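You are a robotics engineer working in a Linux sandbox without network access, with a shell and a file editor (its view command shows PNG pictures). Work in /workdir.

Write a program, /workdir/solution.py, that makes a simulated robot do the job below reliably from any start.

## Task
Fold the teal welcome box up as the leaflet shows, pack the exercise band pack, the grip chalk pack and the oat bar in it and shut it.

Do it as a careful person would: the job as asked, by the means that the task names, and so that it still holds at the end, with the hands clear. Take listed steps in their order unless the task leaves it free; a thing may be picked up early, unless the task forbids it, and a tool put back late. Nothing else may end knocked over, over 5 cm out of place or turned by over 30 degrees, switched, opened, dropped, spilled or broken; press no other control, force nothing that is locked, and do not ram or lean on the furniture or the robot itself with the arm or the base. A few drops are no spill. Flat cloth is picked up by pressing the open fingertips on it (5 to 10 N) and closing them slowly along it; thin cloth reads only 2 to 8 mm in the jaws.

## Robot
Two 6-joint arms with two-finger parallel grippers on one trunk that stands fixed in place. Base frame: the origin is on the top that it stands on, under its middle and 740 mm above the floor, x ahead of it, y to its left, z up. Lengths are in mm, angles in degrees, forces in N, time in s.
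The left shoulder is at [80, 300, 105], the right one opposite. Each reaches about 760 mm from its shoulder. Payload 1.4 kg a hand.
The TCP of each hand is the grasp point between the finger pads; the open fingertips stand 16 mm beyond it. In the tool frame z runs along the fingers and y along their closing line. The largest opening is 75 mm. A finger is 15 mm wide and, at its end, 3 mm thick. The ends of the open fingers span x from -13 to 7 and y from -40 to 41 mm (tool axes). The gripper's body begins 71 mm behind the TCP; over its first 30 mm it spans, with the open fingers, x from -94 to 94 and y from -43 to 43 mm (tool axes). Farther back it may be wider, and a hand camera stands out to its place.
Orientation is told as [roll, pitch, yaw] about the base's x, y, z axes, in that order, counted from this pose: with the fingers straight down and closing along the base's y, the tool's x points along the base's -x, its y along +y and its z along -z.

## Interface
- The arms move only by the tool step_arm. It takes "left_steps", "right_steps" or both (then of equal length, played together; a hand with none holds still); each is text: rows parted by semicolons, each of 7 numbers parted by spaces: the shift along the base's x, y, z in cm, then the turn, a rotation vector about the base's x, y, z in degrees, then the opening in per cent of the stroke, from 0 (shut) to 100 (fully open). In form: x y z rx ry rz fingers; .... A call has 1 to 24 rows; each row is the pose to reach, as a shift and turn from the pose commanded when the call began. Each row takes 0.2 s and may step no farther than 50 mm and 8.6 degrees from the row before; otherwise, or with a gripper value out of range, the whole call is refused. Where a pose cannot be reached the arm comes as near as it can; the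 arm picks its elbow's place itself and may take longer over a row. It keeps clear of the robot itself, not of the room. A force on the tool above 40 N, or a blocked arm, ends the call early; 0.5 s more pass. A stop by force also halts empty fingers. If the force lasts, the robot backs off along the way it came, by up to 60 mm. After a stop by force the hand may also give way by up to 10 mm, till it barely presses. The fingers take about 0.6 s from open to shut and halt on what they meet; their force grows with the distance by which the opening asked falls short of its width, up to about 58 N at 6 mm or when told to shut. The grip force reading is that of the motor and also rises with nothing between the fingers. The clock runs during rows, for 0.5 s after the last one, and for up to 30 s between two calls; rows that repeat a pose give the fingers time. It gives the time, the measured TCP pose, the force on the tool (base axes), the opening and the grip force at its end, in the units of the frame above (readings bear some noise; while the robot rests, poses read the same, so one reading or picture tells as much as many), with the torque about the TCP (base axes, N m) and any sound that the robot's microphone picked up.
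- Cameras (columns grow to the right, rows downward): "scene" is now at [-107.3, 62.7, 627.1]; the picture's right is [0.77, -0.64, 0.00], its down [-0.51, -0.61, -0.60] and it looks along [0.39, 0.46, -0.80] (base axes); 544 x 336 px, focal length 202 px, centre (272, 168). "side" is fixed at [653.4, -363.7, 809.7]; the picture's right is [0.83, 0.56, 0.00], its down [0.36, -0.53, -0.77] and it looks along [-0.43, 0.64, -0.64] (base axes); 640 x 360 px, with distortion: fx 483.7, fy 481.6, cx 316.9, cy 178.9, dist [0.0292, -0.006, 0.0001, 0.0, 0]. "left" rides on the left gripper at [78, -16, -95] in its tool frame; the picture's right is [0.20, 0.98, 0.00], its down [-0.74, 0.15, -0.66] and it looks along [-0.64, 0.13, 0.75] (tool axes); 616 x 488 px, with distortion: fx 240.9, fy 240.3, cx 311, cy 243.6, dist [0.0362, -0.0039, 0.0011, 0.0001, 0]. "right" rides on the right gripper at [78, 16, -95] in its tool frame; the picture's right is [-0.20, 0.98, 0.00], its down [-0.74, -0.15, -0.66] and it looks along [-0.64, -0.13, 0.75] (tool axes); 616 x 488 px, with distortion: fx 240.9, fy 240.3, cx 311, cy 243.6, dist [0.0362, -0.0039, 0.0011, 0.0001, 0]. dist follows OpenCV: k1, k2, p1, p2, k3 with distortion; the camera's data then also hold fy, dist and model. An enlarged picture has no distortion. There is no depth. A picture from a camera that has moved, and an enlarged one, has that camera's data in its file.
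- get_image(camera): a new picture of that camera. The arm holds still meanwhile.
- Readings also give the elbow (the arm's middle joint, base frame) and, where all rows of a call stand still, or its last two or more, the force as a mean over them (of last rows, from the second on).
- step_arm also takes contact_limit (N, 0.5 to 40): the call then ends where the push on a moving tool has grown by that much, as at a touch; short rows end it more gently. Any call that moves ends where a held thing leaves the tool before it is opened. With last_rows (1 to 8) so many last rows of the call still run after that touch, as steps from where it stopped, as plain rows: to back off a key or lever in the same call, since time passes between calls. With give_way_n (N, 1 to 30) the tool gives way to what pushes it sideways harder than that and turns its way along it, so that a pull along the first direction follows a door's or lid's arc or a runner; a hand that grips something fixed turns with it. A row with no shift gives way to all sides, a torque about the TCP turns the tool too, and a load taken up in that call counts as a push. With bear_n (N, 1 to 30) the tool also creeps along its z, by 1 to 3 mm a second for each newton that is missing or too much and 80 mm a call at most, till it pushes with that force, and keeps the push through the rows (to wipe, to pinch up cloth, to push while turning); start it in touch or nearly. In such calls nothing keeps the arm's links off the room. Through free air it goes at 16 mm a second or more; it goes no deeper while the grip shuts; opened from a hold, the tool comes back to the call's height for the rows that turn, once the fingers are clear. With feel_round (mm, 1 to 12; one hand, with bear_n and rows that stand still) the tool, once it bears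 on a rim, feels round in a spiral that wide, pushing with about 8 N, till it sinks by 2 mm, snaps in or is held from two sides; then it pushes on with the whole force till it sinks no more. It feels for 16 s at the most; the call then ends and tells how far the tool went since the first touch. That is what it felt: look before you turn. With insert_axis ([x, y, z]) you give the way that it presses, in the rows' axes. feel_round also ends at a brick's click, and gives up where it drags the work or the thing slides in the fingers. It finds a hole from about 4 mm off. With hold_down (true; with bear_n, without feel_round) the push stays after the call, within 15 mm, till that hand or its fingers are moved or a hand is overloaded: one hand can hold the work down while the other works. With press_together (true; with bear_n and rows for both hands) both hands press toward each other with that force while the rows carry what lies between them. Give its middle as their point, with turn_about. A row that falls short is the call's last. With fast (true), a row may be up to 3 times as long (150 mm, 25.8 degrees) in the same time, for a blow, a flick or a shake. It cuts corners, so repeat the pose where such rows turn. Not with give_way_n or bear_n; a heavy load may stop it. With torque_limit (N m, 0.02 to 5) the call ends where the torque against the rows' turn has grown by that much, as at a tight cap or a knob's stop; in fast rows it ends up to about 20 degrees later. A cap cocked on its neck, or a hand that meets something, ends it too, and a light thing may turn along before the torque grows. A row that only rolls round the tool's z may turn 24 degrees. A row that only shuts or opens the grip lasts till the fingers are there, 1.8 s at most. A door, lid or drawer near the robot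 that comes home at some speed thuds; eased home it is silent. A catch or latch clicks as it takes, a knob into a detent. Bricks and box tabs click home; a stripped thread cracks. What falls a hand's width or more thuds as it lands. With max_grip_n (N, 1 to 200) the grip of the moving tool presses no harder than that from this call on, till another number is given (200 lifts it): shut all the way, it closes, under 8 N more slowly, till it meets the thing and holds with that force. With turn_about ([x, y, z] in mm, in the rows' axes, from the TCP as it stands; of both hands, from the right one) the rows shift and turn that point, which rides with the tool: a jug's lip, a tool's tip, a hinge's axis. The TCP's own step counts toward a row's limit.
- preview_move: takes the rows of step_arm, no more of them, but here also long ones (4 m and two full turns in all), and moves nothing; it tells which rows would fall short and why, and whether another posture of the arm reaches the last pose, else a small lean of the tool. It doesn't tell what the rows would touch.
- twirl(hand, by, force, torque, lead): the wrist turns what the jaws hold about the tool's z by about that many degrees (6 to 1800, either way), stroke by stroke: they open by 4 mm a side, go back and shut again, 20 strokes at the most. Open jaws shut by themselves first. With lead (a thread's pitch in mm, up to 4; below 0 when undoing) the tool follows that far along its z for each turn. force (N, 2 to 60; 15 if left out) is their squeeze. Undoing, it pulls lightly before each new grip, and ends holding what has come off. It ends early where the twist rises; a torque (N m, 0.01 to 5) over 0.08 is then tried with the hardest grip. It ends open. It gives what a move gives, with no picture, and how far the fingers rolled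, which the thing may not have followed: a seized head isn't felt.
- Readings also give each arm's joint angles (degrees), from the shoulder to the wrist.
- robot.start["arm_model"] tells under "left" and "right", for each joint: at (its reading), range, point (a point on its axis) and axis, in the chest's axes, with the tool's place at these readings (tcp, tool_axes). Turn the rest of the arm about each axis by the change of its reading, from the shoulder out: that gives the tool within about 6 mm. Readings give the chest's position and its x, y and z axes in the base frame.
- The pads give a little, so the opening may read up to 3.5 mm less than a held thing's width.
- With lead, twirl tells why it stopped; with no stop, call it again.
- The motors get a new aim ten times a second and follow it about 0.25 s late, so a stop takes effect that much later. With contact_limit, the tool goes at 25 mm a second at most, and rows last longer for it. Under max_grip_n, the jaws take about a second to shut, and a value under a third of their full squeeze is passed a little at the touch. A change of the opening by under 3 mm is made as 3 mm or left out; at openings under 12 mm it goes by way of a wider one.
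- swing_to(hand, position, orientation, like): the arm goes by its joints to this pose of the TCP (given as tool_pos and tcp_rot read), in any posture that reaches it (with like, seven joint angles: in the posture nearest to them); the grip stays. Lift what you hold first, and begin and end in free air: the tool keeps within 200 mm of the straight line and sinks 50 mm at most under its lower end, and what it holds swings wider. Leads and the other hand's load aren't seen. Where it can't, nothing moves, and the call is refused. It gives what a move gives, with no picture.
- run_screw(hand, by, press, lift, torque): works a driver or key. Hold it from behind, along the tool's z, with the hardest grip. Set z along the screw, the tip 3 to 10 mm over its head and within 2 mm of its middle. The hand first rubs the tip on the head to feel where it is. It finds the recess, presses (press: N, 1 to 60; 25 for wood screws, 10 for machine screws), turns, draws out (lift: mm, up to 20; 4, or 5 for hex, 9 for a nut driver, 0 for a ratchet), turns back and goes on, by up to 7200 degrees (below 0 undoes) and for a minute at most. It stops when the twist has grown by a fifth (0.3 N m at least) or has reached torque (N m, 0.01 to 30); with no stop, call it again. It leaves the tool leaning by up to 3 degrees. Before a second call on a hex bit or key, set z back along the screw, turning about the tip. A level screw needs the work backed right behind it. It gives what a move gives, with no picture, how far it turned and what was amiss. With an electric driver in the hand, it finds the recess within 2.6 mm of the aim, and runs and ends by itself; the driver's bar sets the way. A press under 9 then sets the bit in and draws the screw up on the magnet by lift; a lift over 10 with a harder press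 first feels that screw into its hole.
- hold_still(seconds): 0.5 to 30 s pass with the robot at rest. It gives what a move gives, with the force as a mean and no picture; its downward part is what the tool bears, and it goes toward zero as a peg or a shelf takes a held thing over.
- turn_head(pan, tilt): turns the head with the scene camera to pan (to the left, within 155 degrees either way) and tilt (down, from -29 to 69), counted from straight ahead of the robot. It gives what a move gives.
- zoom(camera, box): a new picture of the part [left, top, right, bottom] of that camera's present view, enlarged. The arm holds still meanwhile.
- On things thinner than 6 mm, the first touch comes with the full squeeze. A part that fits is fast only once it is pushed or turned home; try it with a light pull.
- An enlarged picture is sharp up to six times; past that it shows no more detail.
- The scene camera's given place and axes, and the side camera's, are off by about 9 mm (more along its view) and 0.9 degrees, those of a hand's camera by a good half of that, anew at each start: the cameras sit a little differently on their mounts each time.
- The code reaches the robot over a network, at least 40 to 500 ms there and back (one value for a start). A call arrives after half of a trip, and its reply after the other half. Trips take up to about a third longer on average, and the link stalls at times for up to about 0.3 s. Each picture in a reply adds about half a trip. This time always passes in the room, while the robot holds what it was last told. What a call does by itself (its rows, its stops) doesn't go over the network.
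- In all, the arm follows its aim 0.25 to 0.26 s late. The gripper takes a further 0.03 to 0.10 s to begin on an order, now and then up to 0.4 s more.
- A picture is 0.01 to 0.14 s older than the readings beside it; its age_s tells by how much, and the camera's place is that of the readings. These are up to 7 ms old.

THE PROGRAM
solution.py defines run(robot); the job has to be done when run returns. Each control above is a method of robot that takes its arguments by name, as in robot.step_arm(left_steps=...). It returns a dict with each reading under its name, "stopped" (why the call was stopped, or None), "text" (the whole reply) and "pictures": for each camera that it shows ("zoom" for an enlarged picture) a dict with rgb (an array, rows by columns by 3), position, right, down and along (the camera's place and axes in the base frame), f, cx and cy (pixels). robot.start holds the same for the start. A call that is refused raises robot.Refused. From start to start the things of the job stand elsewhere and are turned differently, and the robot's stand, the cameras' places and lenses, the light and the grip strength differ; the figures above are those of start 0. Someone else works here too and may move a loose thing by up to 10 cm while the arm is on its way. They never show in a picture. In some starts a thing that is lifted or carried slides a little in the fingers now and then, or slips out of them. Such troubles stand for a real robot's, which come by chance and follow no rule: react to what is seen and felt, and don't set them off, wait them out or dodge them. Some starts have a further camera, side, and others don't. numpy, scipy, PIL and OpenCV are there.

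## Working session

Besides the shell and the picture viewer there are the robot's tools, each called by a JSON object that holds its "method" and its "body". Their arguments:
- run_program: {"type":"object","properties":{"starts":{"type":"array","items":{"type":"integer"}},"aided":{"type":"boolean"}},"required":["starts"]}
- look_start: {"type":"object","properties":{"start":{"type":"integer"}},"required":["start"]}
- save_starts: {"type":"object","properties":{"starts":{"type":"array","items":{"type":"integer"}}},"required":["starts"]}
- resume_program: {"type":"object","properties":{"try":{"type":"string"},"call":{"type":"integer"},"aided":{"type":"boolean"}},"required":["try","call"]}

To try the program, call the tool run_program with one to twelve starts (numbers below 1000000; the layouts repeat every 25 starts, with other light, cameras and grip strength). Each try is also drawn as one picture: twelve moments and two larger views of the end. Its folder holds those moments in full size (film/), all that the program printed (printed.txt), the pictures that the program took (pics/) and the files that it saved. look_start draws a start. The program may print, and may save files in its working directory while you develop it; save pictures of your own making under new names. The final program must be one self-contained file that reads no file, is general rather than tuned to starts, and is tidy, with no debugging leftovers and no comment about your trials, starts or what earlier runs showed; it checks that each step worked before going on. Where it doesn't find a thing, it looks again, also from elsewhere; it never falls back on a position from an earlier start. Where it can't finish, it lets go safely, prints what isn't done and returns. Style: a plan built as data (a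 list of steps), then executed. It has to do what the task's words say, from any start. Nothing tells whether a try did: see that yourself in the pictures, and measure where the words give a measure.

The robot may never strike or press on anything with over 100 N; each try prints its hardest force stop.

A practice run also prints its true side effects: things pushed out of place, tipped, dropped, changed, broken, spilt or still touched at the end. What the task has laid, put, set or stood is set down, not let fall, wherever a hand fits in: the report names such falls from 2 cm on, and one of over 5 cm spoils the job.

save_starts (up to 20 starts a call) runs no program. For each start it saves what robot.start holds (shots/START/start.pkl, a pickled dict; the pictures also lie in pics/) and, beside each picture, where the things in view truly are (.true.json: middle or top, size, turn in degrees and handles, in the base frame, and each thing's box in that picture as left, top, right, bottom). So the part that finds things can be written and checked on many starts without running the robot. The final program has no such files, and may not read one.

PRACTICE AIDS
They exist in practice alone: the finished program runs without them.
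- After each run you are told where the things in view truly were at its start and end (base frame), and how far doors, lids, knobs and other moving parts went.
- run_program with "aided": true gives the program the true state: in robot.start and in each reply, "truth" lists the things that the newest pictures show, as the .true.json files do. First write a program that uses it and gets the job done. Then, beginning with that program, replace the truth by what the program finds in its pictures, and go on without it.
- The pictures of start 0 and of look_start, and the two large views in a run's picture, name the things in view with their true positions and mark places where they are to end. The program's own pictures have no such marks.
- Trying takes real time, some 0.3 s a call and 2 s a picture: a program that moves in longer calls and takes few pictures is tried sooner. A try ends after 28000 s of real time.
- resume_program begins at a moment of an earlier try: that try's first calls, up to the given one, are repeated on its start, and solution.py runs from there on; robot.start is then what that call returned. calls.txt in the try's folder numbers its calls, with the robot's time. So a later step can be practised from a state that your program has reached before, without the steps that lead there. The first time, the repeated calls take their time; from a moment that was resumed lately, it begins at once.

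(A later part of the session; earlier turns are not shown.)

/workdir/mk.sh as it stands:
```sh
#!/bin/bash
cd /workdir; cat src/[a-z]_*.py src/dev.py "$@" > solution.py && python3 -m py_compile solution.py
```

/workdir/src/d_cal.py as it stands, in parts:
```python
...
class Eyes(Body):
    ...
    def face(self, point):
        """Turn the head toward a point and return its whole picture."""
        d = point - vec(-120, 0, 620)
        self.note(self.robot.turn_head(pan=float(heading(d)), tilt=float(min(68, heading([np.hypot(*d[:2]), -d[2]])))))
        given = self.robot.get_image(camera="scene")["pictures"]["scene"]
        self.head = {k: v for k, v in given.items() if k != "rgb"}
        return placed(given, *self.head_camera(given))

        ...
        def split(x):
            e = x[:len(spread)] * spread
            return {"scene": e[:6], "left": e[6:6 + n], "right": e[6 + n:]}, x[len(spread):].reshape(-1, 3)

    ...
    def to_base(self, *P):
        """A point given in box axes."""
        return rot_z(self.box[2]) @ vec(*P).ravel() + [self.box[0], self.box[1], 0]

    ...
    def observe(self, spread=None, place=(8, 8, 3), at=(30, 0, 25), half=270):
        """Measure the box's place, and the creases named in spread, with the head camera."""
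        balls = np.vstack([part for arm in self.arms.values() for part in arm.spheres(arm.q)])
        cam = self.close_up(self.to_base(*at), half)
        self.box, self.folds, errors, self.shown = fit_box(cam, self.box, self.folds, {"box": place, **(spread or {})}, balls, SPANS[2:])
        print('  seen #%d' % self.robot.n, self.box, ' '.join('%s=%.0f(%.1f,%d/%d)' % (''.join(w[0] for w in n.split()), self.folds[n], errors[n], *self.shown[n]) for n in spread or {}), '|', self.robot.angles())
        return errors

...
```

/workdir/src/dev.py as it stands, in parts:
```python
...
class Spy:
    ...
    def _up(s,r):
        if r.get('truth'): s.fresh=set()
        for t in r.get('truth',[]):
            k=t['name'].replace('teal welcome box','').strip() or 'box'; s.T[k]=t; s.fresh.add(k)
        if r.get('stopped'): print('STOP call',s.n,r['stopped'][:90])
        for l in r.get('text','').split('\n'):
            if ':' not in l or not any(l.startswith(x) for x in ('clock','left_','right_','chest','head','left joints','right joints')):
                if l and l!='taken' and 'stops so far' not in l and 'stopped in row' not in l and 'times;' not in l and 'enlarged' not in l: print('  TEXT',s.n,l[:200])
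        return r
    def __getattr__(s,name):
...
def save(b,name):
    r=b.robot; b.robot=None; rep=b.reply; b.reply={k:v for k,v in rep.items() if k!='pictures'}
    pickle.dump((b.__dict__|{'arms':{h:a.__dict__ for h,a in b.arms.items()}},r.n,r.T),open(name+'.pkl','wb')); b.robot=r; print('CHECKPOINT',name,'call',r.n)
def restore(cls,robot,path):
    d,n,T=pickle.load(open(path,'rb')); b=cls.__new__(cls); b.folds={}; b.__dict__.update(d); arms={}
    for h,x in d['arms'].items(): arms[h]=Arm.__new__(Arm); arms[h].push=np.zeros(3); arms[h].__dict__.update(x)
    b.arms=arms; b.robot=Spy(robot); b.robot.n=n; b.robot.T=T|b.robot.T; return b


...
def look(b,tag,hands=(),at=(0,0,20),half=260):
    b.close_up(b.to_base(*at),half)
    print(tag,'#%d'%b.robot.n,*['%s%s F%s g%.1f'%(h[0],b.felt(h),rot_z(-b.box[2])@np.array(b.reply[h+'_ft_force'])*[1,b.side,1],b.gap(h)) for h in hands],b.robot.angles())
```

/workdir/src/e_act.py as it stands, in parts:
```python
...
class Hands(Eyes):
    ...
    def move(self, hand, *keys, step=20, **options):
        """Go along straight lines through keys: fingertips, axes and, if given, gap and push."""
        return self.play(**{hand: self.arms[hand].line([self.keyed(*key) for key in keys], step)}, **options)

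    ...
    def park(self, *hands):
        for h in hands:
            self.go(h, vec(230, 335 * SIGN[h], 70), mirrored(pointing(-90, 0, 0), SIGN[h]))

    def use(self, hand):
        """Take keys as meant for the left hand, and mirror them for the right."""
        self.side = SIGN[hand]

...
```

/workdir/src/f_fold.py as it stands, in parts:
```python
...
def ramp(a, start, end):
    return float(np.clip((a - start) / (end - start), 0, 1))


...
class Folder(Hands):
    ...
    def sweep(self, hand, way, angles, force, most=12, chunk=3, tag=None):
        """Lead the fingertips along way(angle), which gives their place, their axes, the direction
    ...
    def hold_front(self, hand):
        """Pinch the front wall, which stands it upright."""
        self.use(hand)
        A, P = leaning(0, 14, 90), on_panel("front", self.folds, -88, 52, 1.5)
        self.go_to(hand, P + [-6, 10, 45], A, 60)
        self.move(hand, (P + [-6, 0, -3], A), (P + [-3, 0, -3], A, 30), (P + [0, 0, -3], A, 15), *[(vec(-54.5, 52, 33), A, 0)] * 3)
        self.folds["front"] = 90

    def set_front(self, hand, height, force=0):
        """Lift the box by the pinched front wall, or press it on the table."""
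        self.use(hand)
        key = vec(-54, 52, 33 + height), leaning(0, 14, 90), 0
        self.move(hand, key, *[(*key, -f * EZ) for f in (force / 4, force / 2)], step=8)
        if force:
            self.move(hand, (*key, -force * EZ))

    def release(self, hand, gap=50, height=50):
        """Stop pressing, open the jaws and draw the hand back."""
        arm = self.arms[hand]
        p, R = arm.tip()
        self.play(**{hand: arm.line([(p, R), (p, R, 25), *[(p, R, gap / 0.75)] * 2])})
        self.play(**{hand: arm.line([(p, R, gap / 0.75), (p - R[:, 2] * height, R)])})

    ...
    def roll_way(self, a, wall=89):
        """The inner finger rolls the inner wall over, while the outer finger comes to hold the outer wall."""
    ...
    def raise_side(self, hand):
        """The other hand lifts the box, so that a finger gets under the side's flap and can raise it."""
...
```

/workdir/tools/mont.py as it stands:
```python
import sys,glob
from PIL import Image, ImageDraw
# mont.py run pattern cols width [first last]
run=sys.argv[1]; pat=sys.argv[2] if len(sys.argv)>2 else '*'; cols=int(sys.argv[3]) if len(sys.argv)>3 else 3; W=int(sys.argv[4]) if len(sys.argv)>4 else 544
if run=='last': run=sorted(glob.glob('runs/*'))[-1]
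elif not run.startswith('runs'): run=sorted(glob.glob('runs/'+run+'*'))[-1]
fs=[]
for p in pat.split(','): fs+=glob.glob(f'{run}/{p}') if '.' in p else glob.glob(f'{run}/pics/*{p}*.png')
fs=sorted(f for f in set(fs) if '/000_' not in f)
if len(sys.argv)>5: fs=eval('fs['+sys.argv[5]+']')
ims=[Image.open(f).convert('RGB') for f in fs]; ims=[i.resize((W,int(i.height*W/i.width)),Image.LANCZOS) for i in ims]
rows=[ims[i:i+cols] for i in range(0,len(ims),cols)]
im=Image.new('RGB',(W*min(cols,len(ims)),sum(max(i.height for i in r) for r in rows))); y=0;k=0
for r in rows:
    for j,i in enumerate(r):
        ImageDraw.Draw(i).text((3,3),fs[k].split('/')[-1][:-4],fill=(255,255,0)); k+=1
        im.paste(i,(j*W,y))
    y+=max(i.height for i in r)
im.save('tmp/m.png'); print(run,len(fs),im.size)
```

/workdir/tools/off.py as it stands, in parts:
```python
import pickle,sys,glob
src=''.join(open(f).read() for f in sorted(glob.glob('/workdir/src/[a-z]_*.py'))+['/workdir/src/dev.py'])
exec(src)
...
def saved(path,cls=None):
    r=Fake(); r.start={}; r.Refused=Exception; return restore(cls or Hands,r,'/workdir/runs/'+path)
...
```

{"method": "resume_program", "body": {"try": "042_start0", "call": 255, "aided": true}}

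```text
start 0: the program ran to its end; ended at 507 s after 66 calls; force stops 0; side effects: none; picture: runs/047_start0/film.png
truly, at the start (base frame, mm): teal welcome box middle [217.0, 220.0, 2.0], turned 87.0 degrees; exercise band pack middle [54.0, 572.0, 17.0], turned 91.0 degrees; teal welcome box inside top [213.0, 220.0, 3.0], turned 87.0 degrees; grip chalk pack middle [143.0, 567.0, 17.0], turned 87.0 degrees; oat bar middle [228.0, 563.0, 16.0], turned 84.0 degrees; teal welcome box right front ear middle [304.0, 323.0, 2.0], turned to -0.0 degrees (shut 90.0, open 0.0); teal welcome box front wall middle [299.0, 215.0, 2.0], turned to 0.0 degrees (shut 90.0, open 0.0); teal welcome box right outer wall middle [223.0, 337.0, 2.0], turned to -0.0 degrees (shut 90.0, open 0.0); teal welcome box right wall top middle [225.0, 369.0, 2.0], turned to 0.0 degrees (shut 90.0, open 0.0); teal welcome box right inner wall middle [227.0, 401.0, 2.0], turned to 0.0 degrees (shut 90.0, open 0.0); teal welcome box left front ear middle [292.0, 106.0, 2.0], turned to -0.0 degrees (shut 90.0, open 0.0); teal welcome box right back ear middle [141.0, 333.0, 2.0], turned to 0.0 degrees (shut 90.0, open 0.0); teal welcome box left outer wall middle [210.0, 102.0, 2.0], turned to -0.0 degrees (shut 90.0, open 0.0); teal welcome box back wall middle [133.0, 225.0, 2.0], turned to -0.0 degrees (shut 90.0, open 0.0); teal welcome box left wall top middle [208.0, 70.0, 2.0], turned to 0.0 degrees (shut 90.0, open 0.0); teal welcome box left inner wall middle [206.0, 38.0, 2.0], turned to 0.0 degrees (shut 90.0, open 0.0)
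truly, at the end (base frame, mm): teal welcome box middle [274.0, 0.0, 2.0], turned -92.0 degrees; exercise band pack middle [54.0, 572.0, 17.0], turned 91.0 degrees; teal welcome box inside top [278.0, -1.0, 3.0], turned -92.0 degrees; oat bar middle [228.0, 563.0, 16.0], turned 84.0 degrees; teal welcome box right inner wall middle [267.0, -182.0, 2.0], turned to -0.0 degrees (shut 90.0, open 0.0); teal welcome box right wall top middle [268.0, -150.0, 2.0], turned to -0.0 degrees (shut 90.0, open 0.0); teal welcome box right outer wall middle [269.0, -118.0, 2.0], turned to 0.6 degrees (shut 90.0, open 0.0); teal welcome box right lid wing middle [333.0, -101.0, 112.0], turned to 0.0 degrees (shut 90.0, open 0.0); teal welcome box left front ear middle [245.0, 86.0, 31.0], turned to 89.5 degrees (shut 90.0, open 0.0); teal welcome box left wall top middle [278.0, 85.0, 60.0], turned to 75.1 degrees (shut 90.0, open 0.0); teal welcome box left outer wall middle [278.0, 88.0, 31.0], turned to 89.7 degrees (shut 90.0, open 0.0); teal welcome box right front ear middle [238.0, -83.0, 31.0], turned to 92.6 degrees (shut 90.0, open 0.0); teal welcome box left inner wall middle [278.0, 81.0, 33.0], turned to 104.0 degrees (shut 90.0, open 0.0); teal welcome box left lid wing middle [341.0, 95.0, 112.0], turned to 0.0 degrees (shut 90.0, open 0.0); welcome box board middle [148.0, 567.0, 4.0], turned 87.0 degrees; teal welcome box right back ear middle [304.0, -84.0, 31.0], turned to 95.6 degrees (shut 90.0, open 0.0)
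truly, parts that move: teal welcome box right front ear turns from 90 (shut) to 0 (open) degrees: -0 at the start, -0 to 92.7 on the way, 92.6 at the end; teal welcome box front wall turns from 90 (shut) to 0 (open) degrees: 0 at the start, 0 to 90.9 on the way, 84.1 at the end; teal welcome box right outer wall turns from 90 (shut) to 0 (open) degrees: -0 at the start, -0 to 0.6 on the way, 0.6 at the end; teal welcome box right wall top turns from 90 (shut) to 0 (open) degrees: 0 at the start, 0 to 0 on the way, -0 at the end; teal welcome box right inner wall turns from 90 (shut) to 0 (open) degrees: 0 at the start, 0 to 0 on the way, -0 at the end; teal welcome box left front ear turns from 90 (shut) to 0 (open) degrees: -0 at the start, -0 to 93 on the way, 89.5 at the end; teal welcome box right back ear turns from 90 (shut) to 0 (open) degrees: 0 at the start, 0 to 95.8 on the way, 95.6 at the end; teal welcome box left outer wall turns from 90 (shut) to 0 (open) degrees: -0 at the start, -0 to 90.5 on the way, 89.7 at the end
=6 low=62 lwt=7 rbe=96 rfe=93
rise 92 f0.3 lag-0.0 #279 l[ -0.8 116.6 102.4] F[-2.4  3.3 -1.3] g61.1 box 277,0,2 y-2 t0 bw=69 fw=91 lbe=92 lfe=93 liw=5 low=86 lwt=6 rbe=96 rfe=93
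roll 45 f2.0 lag-1.3 #281 l[-2.4 83.6 89.9] F[1.8 1.6 1.8] g61.1 box 277,0,2 y-2 t0 bw=69 fw=91 lbe=93 lfe=93 liw=14 low=90 lwt=29 rbe=96 rfe=93
roll 92 f1.4 lag3.2 #283 l[-2.6 68.2 58.6] F[0.6 1.4 4.2] g66.9 box 277,0,2 y-2 t0 bw=69 fw=91 lbe=101 lfe=93 liw=27 low=90 lwt=63 rbe=96 rfe=93
roll 92 f2.1 lag1.6 #285 l[-3.  68.4 57. ] F[-0.6  0.2  4.2] g66.9 box 277,0,2 y-2 t0 bw=69 fw=91 lbe=102 lfe=93 liw=27 low=90 lwt=64 rbe=96 rfe=93
  seen #289 [274.   -3.2  -2.9] f=83(0.4,67/71) b=68(0.7,0/1) rfe=94(4.0,0/3) rbe=95(4.0,0/0) lw=81(0.6,9/11) lt=65(5.6,6/6) li=21(6.3,1/4) | box 277,0,2 y-2 t0 bw=69 fw=83 lbe=93 lfe=93 liw=22 low=81 lwt=64 rbe=96 rfe=93
CHECKPOINT half call 289
astride #296 r[79.6 66.7 69.7] F[-1.   0.3  1. ] g50.6 box 277,0,2 y-2 t0 bw=69 fw=83 lbe=93 lfe=93 liw=22 low=80 lwt=68 rbe=96 rfe?=93
pinch #298 r[79.2 66.9 69. ] F[-0.6 -0.1  1.6] g2.2 box 277,0,2 y-2 t0 bw=67 fw=83 lbe=93 lfe=93 liw=22 low=79 lwt=68 rbe=96 rfe?=93
upright #300 r[52.2 67.5 72.6] F[1.4 2.  6.3] g2.2 box 276,-1,2 y-3 t0 bw=85 fw?=83 lbe=93 lfe=93 liw=22 low=78 lwt=70 l=4 rbe=96 rfe=93
CHECKPOINT pressed call 300
roll 106 #302 l[-8.3 69.4 43. ] F[-0.1  1.8  0.6] g60.2 box 276,-1,2 y-3 t0 bw=85 fw=83 lbe=93 lfe=92 liw=23 low=89 lwt=87 l=4 rbe=96 rfe?=93
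roll 124 #304 l[-5.4 66.3 33.1] F[0.9 0.1 3. ] g49.6 box 276,-1,2 y-3 t0 bw=85 fw=84 lbe=90 lfe=90 liw=35 low=88 lwt=90 l=4 rbe=96 rfe=93
roll 143 #306 l[-4.6 71.4 24.2] F[0.2 1.8 3.8] g36.8 box 275,-1,2 y-3 t0 bw=85 fw=84 lbe=89 lfe=89 liw=53 low=88 lwt=92 l=4 rbe=96 rfe=93
roll 161 #308 l[-5.1 77.3 20.2] F[-0.7  4.   1.7] g22.7 box 275,-1,1 y-3 t0 bw=85 fw=84 lbe=89 lfe=90 liw=70 low=89 lwt=92 l=4 rbe=96 rfe=93
STOP call 309 stopped in row 3 (left hand): the held thing left the tool; the commanded pose is now the 
roll 180 #311 l[-5.  84.2 19.1] F[-0.1 -3.1  8.5] g8.6 box 275,-1,2 y-3 t0 bw=85 fw=84 lbe=90 lfe=90 liw=107 low=90 lwt=74 l=4 rbe=96 rfe=93
shut #313 l[-4.8 83.9 19.2] F[ 0.5 -3.2  9.3] g8.6 box 275,-1,2 y-3 t0 bw=85 fw=84 lbe=90 lfe=90 liw=107 low=90 lwt=74 l=4 rbe=96 rfe=93
open #316 l[-41.4  79.5  81.2] F[-0.5  0.1 -2.2] g44.5 box 276,-1,2 y-3 t0 bw=85 fw=84 lbe=90 lfe=90 liw=104 low=90 lwt=75 l=4 rbe=96 rfe=93
end #321 box 274,0,2 y-2 t0 bw?=85 fw?=84 lbe?=90 lfe=90 liw=104 low=90 lwt=75 rbe=96 rfe=93
CHECKPOINT side1 call 321
```

```bash
cd /workdir; head -12 runs/047_start0/printed.txt | cut -c1-200; grep -n -i "click\|sound" -r runs/047_start0/calls.txt runs/047_start0/printed.txt | head; python3 tools/mont.py 047 zoom 5 384; ls runs/047_start0/film
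```

```text
hold #260 r[-56.4  52.2  33.6] F[-0.2  1.9  4.1] g2.6 box 278,2,2 y0 t0 bw=68 fw=91 lbe=92 lfe=93 rbe=96 rfe=93
  seen #261 [274.2   0.3  -0.8] f=91(0.5,42/45) b=68(0.4,1/2) | box 278,2,2 y0 t0 bw=68 fw=91 lbe=92 lfe=93 rbe=96 rfe=93
before #266 l[-18.8 226.    4.7] F[ 0.  -0.2 -1.7] g0.0 box 274,3,15 y-1 t14 bw=68 fw=77 lbe=92 lfe=93 rbe=96 rfe=93
under #268 l[-18.8 196.8   4.5] F[ 1.4  2.8 -1. ] g0.0 box 275,-2,15 y-2 t13 bw=68 fw=78 lbe=92 lfe=93 low=3 rbe=96 rfe=93
down #271 l[-15.1 196.4   4.4] F[2.2 4.5 0. ] g0.0 box 277,0,2 y-2 t0 bw=69 fw=91 lbe=92 lfe=93 liw=3 low=6 lwt=4 rbe=96 rfe=93
rise 28 f1.2 lag-4.7 #273 l[-15.7 186.4  47. ] F[ 0.1  1.5 -2.5] g0.0 box 277,0,2 y-2 t0 bw=69 fw=91 lbe=92 lfe=93 liw=9 low=19 lwt=10 rbe=96 rfe=93
rise 49 f0.3 lag-0.7 #275 l[-16.5 169.7  75.4] F[ 0.3  1.  -3.1] g12.5 box 277,0,2 y-2 t0 bw=69 fw=91 lbe=92 lfe=93 liw=8 low=39 lwt=9 rbe=96 rfe=93
rise 70 f0.1 lag0.8 #277 l[-11.4 146.3  94.9] F[-2.2  2.  -2. ] g35.5 box 277,0,2 y-2 t0 bw=69 fw=91 lbe=92 lfe=93 liw=6 low=62 lwt=7 rbe=96 rfe=93
rise 92 f0.3 lag-0.0 #279 l[ -0.8 116.6 102.4] F[-2.4  3.3 -1.3] g61.1 box 277,0,2 y-2 t0 bw=69 fw=91 lbe=92 lfe=93 liw=5 low=86 lwt=6 rbe=96 rfe=93
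roll 45 f2.0 lag-1.3 #281 l[-2.4 83.6 89.9] F[1.8 1.6 1.8] g61.1 box 277,0,2 y-2 t0 bw=69 fw=91 lbe=93 lfe=93 liw=14 low=90 lwt=29 rbe=96 rfe=93
roll 92 f1.4 lag3.2 #283 l[-2.6 68.2 58.6] F[0.6 1.4 4.2] g66.9 box 277,0,2 y-2 t0 bw=69 fw=91 lbe=101 lfe=93 liw=27 low=90 lwt=63 rbe=96 rfe=93
roll 92 f2.1 lag1.6 #285 l[-3.  68.4 57. ] F[-0.6  0.2  4.2] g66.9 box 277,0,2 y-2 t0 bw=69 fw=91 lbe=102 lfe=93 liw=27 low=90 lwt=64 rbe=96 rfe=93
runs/047_start0 25 (1920, 1185)
00_426s.png
01_426s.png
02_449s.png
03_449s.png
04_449s.png
05_473s.png
06_473s.png
07_499s.png
08_499s.png
09_499s.png
10_507s.png
11_507s.png
```

View /workdir/tmp/m.png

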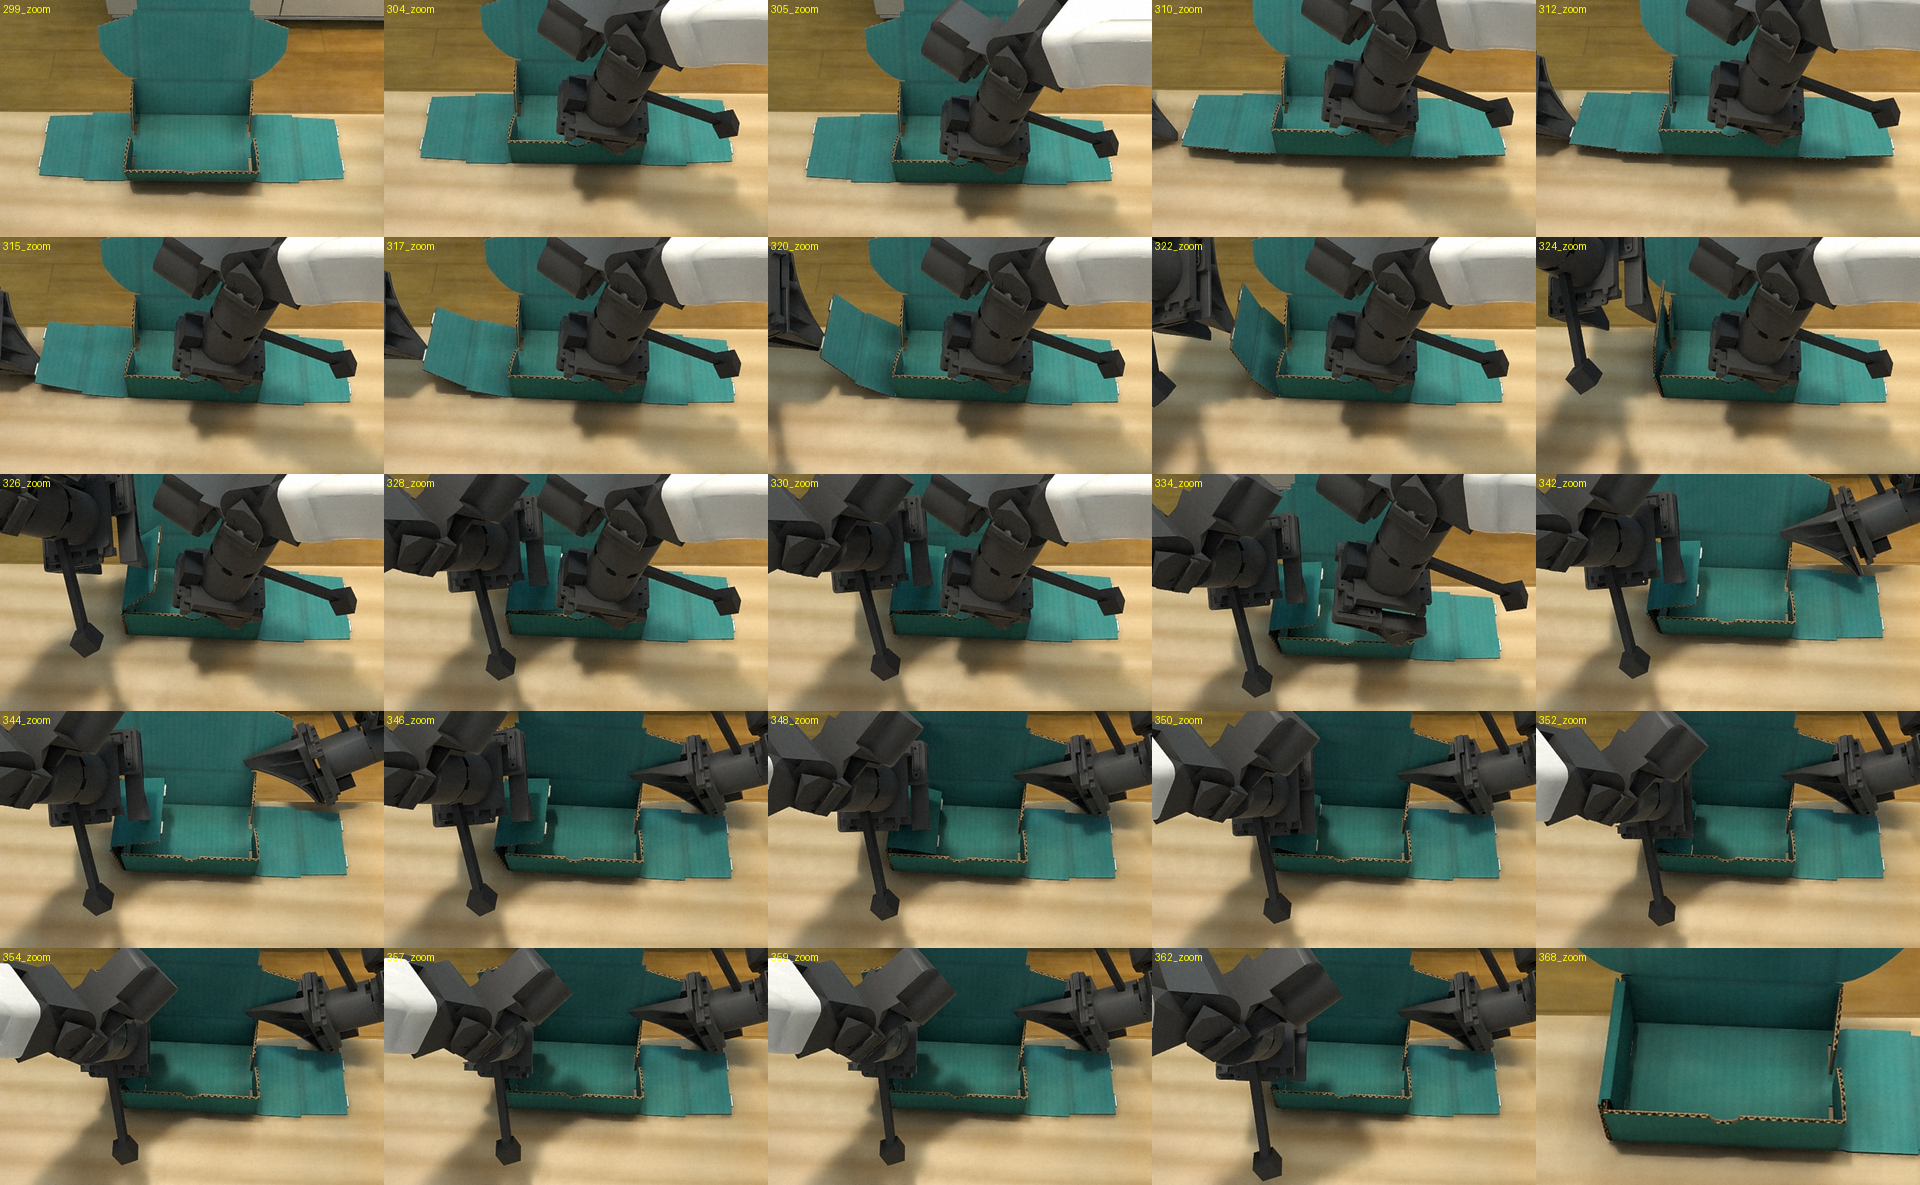

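```bash
cd /workdir
python3 - <<'E'
s=open('/workdir/src/dev.py').read()
s=s.replace("""        for l in r.get('text','').split('\\n'):
""","""        for l in r.get('text','').split('\\n'):
            if any(w in l.lower() for w in ('click','thud','sound','heard','crack')): print('  SOUND',s.n,l[-160:]); continue
""")
open('/workdir/src/dev.py','w').write(s)
E
python3 - <<'E'
import pickle,re
exec(open('/workdir/tools/off.py').read())
b=saved('047_start0/side1.pkl',Folder)
print([b.heard[max(0,m.start()-80):m.end()+80] for m in re.finditer('click|sound|thud',b.heard)])
E
cat > exp/e20.py <<'E'
def run(robot):
    b=restore(Folder,robot,'/workdir/runs/047_start0/side1.pkl')
    b.folds.update({'front':84,'back':85,'left wall':90,'left top':85,'left inner':95,'lid':0}); b.face(b.to_base(0,0,0)); b.observe({'front':3,'back':3,'lid':3})
    h='right'; o='left'
    b.hold_front(o); b.set_front(o,0,6); look(b,'hold',[o]); b.observe({'front':3,'back':3})
    b.raise_side(h)
    b.use(h); b.sweep(h, b.roll_way, np.linspace(8, 92, 10), 2, 3, 5, tag='roll')
    for part in np.linspace(98, 176, 12).reshape(-1, 2):
        keys = [(P, A, gap, 2.5 * ramp(a, 170, 130) * n) for a in part for P, A, n, gap in [b.roll_way(a)]]
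        b.move(h, *keys); look(b,'roll %d'%part[-1],[h])
    save(b,'near')
    P,A=b.roll_way(180)[:2]
    b.move(h,*[(P,A,20)]*2); look(b,'eased',[h])
    b.move(h,*[(P,A,0)]*3); look(b,'shut',[h])
    b.release(h,45,70); look(b,'open',[h])
    b.park(h); b.release(o,50,70); b.park(o); look(b,'end',half=150)
    b.folds.update({'front':86,'right wall':90,'right top':85,'right inner':95});b.observe({'front':3,'back':3,'lid':3}); save(b,'side2')
E
./mk.sh exp/e20.py
```

```text
[]
```

{"method": "resume_program", "body": {"try": "047_start0", "call": 321, "aided": true}}

```text
start 0: the program ran to its end; ended at 564 s after 57 calls; force stops 0; side effects: none; picture: runs/048_start0/film.png
truly, at the start (base frame, mm): teal welcome box middle [217.0, 220.0, 2.0], turned 87.0 degrees; exercise band pack middle [54.0, 572.0, 17.0], turned 91.0 degrees; teal welcome box inside top [213.0, 220.0, 3.0], turned 87.0 degrees; grip chalk pack middle [143.0, 567.0, 17.0], turned 87.0 degrees; oat bar middle [228.0, 563.0, 16.0], turned 84.0 degrees; teal welcome box right front ear middle [304.0, 323.0, 2.0], turned to -0.0 degrees (shut 90.0, open 0.0); teal welcome box front wall middle [299.0, 215.0, 2.0], turned to 0.0 degrees (shut 90.0, open 0.0); teal welcome box right outer wall middle [223.0, 337.0, 2.0], turned to -0.0 degrees (shut 90.0, open 0.0); teal welcome box right wall top middle [225.0, 369.0, 2.0], turned to 0.0 degrees (shut 90.0, open 0.0); teal welcome box right inner wall middle [227.0, 401.0, 2.0], turned to 0.0 degrees (shut 90.0, open 0.0); teal welcome box left front ear middle [292.0, 106.0, 2.0], turned to -0.0 degrees (shut 90.0, open 0.0); teal welcome box right back ear middle [141.0, 333.0, 2.0], turned to 0.0 degrees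 (shut 90.0, open 0.0); teal welcome box left outer wall middle [210.0, 102.0, 2.0], turned to -0.0 degrees (shut 90.0, open 0.0); teal welcome box back wall middle [133.0, 225.0, 2.0], turned to -0.0 degrees (shut 90.0, open 0.0); teal welcome box left wall top middle [208.0, 70.0, 2.0], turned to 0.0 degrees (shut 90.0, open 0.0); teal welcome box left inner wall middle [206.0, 38.0, 2.0], turned to 0.0 degrees (shut 90.0, open 0.0)
truly, at the end (base frame, mm): teal welcome box middle [276.0, 1.0, 2.0], turned -90.0 degrees; exercise band pack middle [54.0, 572.0, 17.0], turned 91.0 degrees; teal welcome box inside top [280.0, 1.0, 3.0], turned -90.0 degrees; oat bar middle [228.0, 563.0, 16.0], turned 84.0 degrees; teal welcome box right inner wall middle [277.0, -181.0, 3.0], turned to -0.0 degrees (shut 90.0, open 0.0); teal welcome box right wall top middle [277.0, -149.0, 2.0], turned to 0.0 degrees (shut 90.0, open 0.0); teal welcome box right outer wall middle [277.0, -117.0, 2.0], turned to 0.7 degrees (shut 90.0, open 0.0); teal welcome box left wall top middle [275.0, 86.0, 60.0], turned to 76.2 degrees (shut 90.0, open 0.0); teal welcome box right front ear middle [246.0, -87.0, 29.0], turned to 83.2 degrees (shut 90.0, open 0.0); teal welcome box left outer wall middle [275.0, 89.0, 31.0], turned to 89.7 degrees (shut 90.0, open 0.0); teal welcome box left front ear middle [245.0, 86.0, 29.0], turned to 89.5 degrees (shut 90.0, open 0.0); teal welcome box left lid wing middle [343.0, 100.0, 112.0], turned to 0.0 degrees (shut 90.0, open 0.0); welcome box board middle [148.0, 567.0, 4.0], turned 87.0 degrees; teal welcome box left inner wall middle [275.0, 82.0, 33.0], turned to 102.8 degrees (shut 90.0, open 0.0); teal welcome box left back ear middle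 [309.0, 86.0, 32.0], turned to 89.6 degrees (shut 90.0, open 0.0); teal welcome box right back ear middle [311.0, -87.0, 32.0], turned to 82.7 degrees (shut 90.0, open 0.0)
truly, parts that move: teal welcome box right front ear turns from 90 (shut) to 0 (open) degrees: -0 at the start, -0 to 92.7 on the way, 83.2 at the end; teal welcome box front wall turns from 90 (shut) to 0 (open) degrees: 0 at the start, 0 to 90.9 on the way, 89.8 at the end; teal welcome box right outer wall turns from 90 (shut) to 0 (open) degrees: -0 at the start, -0 to 0.8 on the way, 0.7 at the end; teal welcome box right wall top turns from 90 (shut) to 0 (open) degrees: 0 at the start, 0 to 0 on the way, 0 at the end; teal welcome box right inner wall turns from 90 (shut) to 0 (open) degrees: 0 at the start, 0 to 0 on the way, -0 at the end; teal welcome box left front ear turns from 90 (shut) to 0 (open) degrees: -0 at the start, -0 to 93 on the way, 89.5 at the end; teal welcome box right back ear turns from 90 (shut) to 0 (open) degrees: 0 at the start, 0 to 104.6 on the way, 82.7 at the end; teal welcome box left outer wall turns from 90 (shut) to 0 (open) degrees: -0 at the start, -0 to 90.5 on the way, 89.7 at the end
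; short by 11.0 mm and 2.0 degrees)
  TEXT 358 the right forearm leant on something, up to 18 N
roll 133 #359 r[12.1 68.4 45. ] F[0.7 5.7 1.5] g47.7 box 275,0,2 y0 t0 bw=82 fw=90 lbe=90 lfe=90 liw=103 low=90 lwt=76 rbe=96 rfe=93
  TEXT 360 right hand out of reach, approached as far as the arm can: row 1 (row 1: the arm would meet the other arm; short by 19.0 mm and 7.0 degrees)
  TEXT 360 the right forearm leant on something, up to 17 N
roll 147 #361 r[12.1 68.5 44.4] F[0.2 6.8 1.5] g39.7 box 275,0,2 y0 t0 bw=82 fw=90 lbe=90 lfe=90 liw=103 low=90 lwt=76 rbe=96 rfe=93
  TEXT 362 right hand out of reach, approached as far as the arm can: row 1 (row 1: the arm would meet the other arm; short by 18.0 mm and 6.0 degrees)
  TEXT 362 the right forearm leant on something, up to 17 N
roll 161 #363 r[12.3 68.2 44.7] F[0.2 5.8 1.3] g28.5 box 275,0,2 y0 t0 bw=82 fw=90 lbe=90 lfe=90 liw=103 low=90 lwt=76 rbe=96 rfe=93
  TEXT 364 right hand out of reach, approached as far as the arm can: row 1 (row 1: the arm would meet the other arm; short by 17.0 mm and 6.0 degrees)
  TEXT 364 the left forearm leant on something, up to 16 N
roll 176 #365 r[12.3 68.2 44.7] F[0.2 5.3 0.8] g17.6 box 275,1,2 y0 t0 bw=82 fw=90 lbe=90 lfe=90 liw=103 low=90 lwt=76 rbe=96 rfe=93
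CHECKPOINT near call 365
  TEXT 366 right hand out of reach, approached as far as the arm can: row 1 (row 1: the arm would meet the other arm; short by 10.0 mm and 5.0 degrees)
  TEXT 366 the left forearm leant on something, up to 15 N
eased #367 r[12.6 67.7 45.3] F[0.4 6.2 0.5] g20.8 box 275,1,2 y0 t0 bw=82 fw=90 lbe=90 lfe=90 liw=103 low=90 lwt=76 rbe=96 rfe=93
  TEXT 368 right hand out of reach, approached as far as the arm can: row 1 (row 1: the arm would meet the other arm; short by 11.0 mm and 5.0 degrees)
  TEXT 368 the left forearm leant on something, up to 15 N
shut #369 r[12.5 67.8 44.8] F[0.6 6.5 1.3] g0.0 box 275,1,2 y0 t0 bw=82 fw=90 lbe=90 lfe=90 liw=103 low=90 lwt=76 rbe=105 rfe=93
  TEXT 370 the left forearm leant on something, up to 27 N
  TEXT 371 the right forearm leant on something, up to 15 N
open #372 r[-42.8  85.6  84.2] F[ 1.5  0.7 -0.7] g44.8 box 276,1,2 y0 t0 bw=82 fw=90 lbe=90 lfe=90 liw=103 low=90 lwt=76 rbe=83 rfe=83
end #377 box 276,1,2 y0 t0 bw?=82 fw?=90 lbe=90 lfe=90 liw=103 low=90 lwt=76 rbe=83 rfe=83
  seen #378 [273.   -0.9  -0.3] f=89(0.4,78/90) b=85(0.6,2/4) l=-3(1.1,2/4) | box 276,1,2 y0 t0 bw?=82 fw?=90 lbe=90 lfe=90 liw=103 low=90 lwt=76 rbe=83 rfe=83
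CHECKPOINT side2 call 378
```

```bash
cd /workdir; head -32 runs/048_start0/printed.txt | cut -c1-220; python3 tools/mont.py 048 zoom 4 480 0:16
```

```text
  seen #324 [271.3  -2.5  -3.1] f=84(0.3,73/77) b=86(0.5,1/6) l=-1(0.7,2/4) | box 274,0,2 y-2 t0 bw?=85 fw?=84 lbe?=90 lfe=90 liw=104 low=90 lwt=75 rbe=96 rfe=93
hold #329 l[-57.1  50.8  33.1] F[-3.5  1.4  6.5] g2.6 box 272,-1,2 y-2 t0 bw=82 fw=91 lbe=90 lfe=90 liw=104 low=90 lwt=76 rbe=96 rfe=93
  seen #330 [268.7  -3.1  -2.6] f=91(0.4,53/54) b=83(0.2,0/4) | box 272,-1,2 y-2 t0 bw=82 fw=91 lbe=90 lfe=90 liw=104 low=90 lwt=76 rbe=96 rfe=93
  TEXT 333 right hand out of reach, approached as far as the arm can: row 2 (row 2: the arm would meet the robot's body; short by 6.0 mm and 0.0 degrees)
before #334 r[-18.8 222.9  35.4] F[-1.1  1.3  0.4] g0.0 box 271,2,18 y-1 t8 bw=82 fw=82 lbe=90 lfe=90 liw=104 low=90 lwt=76 rbe?=96 rfe=93
  TEXT 335 right hand out of reach, approached as far as the arm can: row 1 (row 1: the arm would meet the robot's body; short by 21.0 mm and 5.0 degrees)
under #336 r[-17.3 222.8  34.9] F[0.7 1.5 1.7] g0.0 box 271,2,19 y-1 t8 bw=82 fw=82 lbe=89 lfe=90 liw=104 low=90 lwt=76 rbe?=96 rfe=93
down #339 r[-17.8 222.6  34.7] F[0.2 1.3 0.4] g0.0 box 274,-1,2 y0 t0 bw=82 fw=90 lbe=90 lfe=90 liw=103 low=90 lwt=76 rbe?=96 rfe=93
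  TEXT 340 right hand out of reach, approached as far as the arm can: row 1 (row 1: the arm would meet the robot's body; short by 21.0 mm and 5.0 degrees)
rise 28 f1.2 lag23.2 #341 r[-17.8 222.6  34.7] F[0.2 0.6 1.3] g0.0 box 274,-1,2 y0 t0 bw=82 fw=90 lbe=90 lfe=90 liw=103 low=90 lwt=76 rbe?=96 rfe=93
  TEXT 342 right hand out of reach, approached as far as the arm can: row 1 (row 1: the arm would meet the robot's body; short by 15.0 mm and 5.0 degrees)
rise 49 f1.2 lag65.8 #343 r[-17.4 222.5  34.8] F[0.6 0.2 1.4] g1.9 box 274,-1,2 y0 t0 bw=82 fw=90 lbe=90 lfe=90 liw=103 low=90 lwt=76 rbe?=96 rfe=93
  TEXT 344 right hand out of reach, approached as far as the arm can: row 1 (row 1: the arm would meet the robot's body; short by 21.0 mm and 6.0 degrees)
rise 70 f1.2 lag92.4 #345 r[-18.2 222.1  34.1] F[-0.6  1.   1. ] g16.0 box 274,-1,2 y0 t0 bw=82 fw=90 lbe=90 lfe=90 liw=103 low=90 lwt=76 rbe?=96 rfe=93
rise 92 f1.2 lag-10.1 #347 r[  5.1 106.4 106.6] F[-1.2  1.8 -1.3] g58.2 box 274,-1,2 y0 t0 bw=82 fw=90 lbe=90 lfe=90 liw=103 low=90 lwt=76 rbe=96 rfe=93
roll 45 f2.0 lag-5.5 #349 r[-4.8 78.9 88.8] F[ 0.5 -0.2  2.3] g61.4 box 275,-1,2 y0 t0 bw?=82 fw=90 lbe=90 lfe=90 liw=103 low=90 lwt=76 rbe=96 rfe=93
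  TEXT 350 right hand out of reach, approached as far as the arm can: row 3 (row 3: the arm would meet the other arm; short by 8.0 mm and 1.0 degrees)
roll 92 f0.0 lag22.4 #351 r[-1.5 72.6 77.8] F[ 0.  -0.   1.4] g68.5 box 275,-1,2 y0 t0 bw?=82 fw=90 lbe=90 lfe=90 liw=103 low=90 lwt=76 rbe=96 rfe=93
roll 92 f0.0 lag-6.6 #353 r[-2.8 71.7 48.8] F[ 1.  -0.7  1.8] g68.5 box 275,-1,2 y0 t0 bw=82 fw=90 lbe=90 lfe=90 liw=103 low=90 lwt=76 rbe=96 rfe=93
  TEXT 354 the right forearm leant on something, up to 10 N
roll 105 #355 r[ 1.9 72.5 43.8] F[0.6 3.1 2.8] g61.1 box 275,-1,2 y0 t0 bw=82 fw=90 lbe=90 lfe=90 liw=103 low=90 lwt=76 rbe=96 rfe=93
  TEXT 356 the right forearm leant on something, up to 18 N
roll 119 #357 r[10.7 67.9 44.4] F[0.3 6.5 1.8] g51.5 box 275,0,2 y0 t0 bw=82 fw=90 lbe=90 lfe=90 liw=103 low=90 lwt=76 rbe=96 rfe=93
  TEXT 358 right hand out of reach, approached as far as the arm can: row 1 (row 1: the arm would meet the other arm; short by 11.0 mm and 2.0 degrees)
  TEXT 358 the right forearm leant on something, up to 18 N
roll 133 #359 r[12.1 68.4 45. ] F[0.7 5.7 1.5] g47.7 box 275,0,2 y0 t0 bw=82 fw=90 lbe=90 lfe=90 liw=103 low=90 lwt=76 rbe=96 rfe=93
  TEXT 360 right hand out of reach, approached as far as the arm can: row 1 (row 1: the arm would meet the other arm; short by 19.0 mm and 7.0 degrees)
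  TEXT 360 the right forearm leant on something, up to 17 N
roll 147 #361 r[12.1 68.5 44.4] F[0.2 6.8 1.5] g39.7 box 275,0,2 y0 t0 bw=82 fw=90 lbe=90 lfe=90 liw=103 low=90 lwt=76 rbe=96 rfe=93
  TEXT 362 right hand out of reach, approached as far as the arm can: row 1 (row 1: the arm would meet the other arm; short by 18.0 mm and 6.0 degrees)
  TEXT 362 the right forearm leant on something, up to 17 N
roll 161 #363 r[12.3 68.2 44.7] F[0.2 5.8 1.3] g28.5 box 275,0,2 y0 t0 bw=82 fw=90 lbe=90 lfe=90 liw=103 low=90 lwt=76 rbe=96 rfe=93
runs/048_start0 16 (1920, 1184)
```

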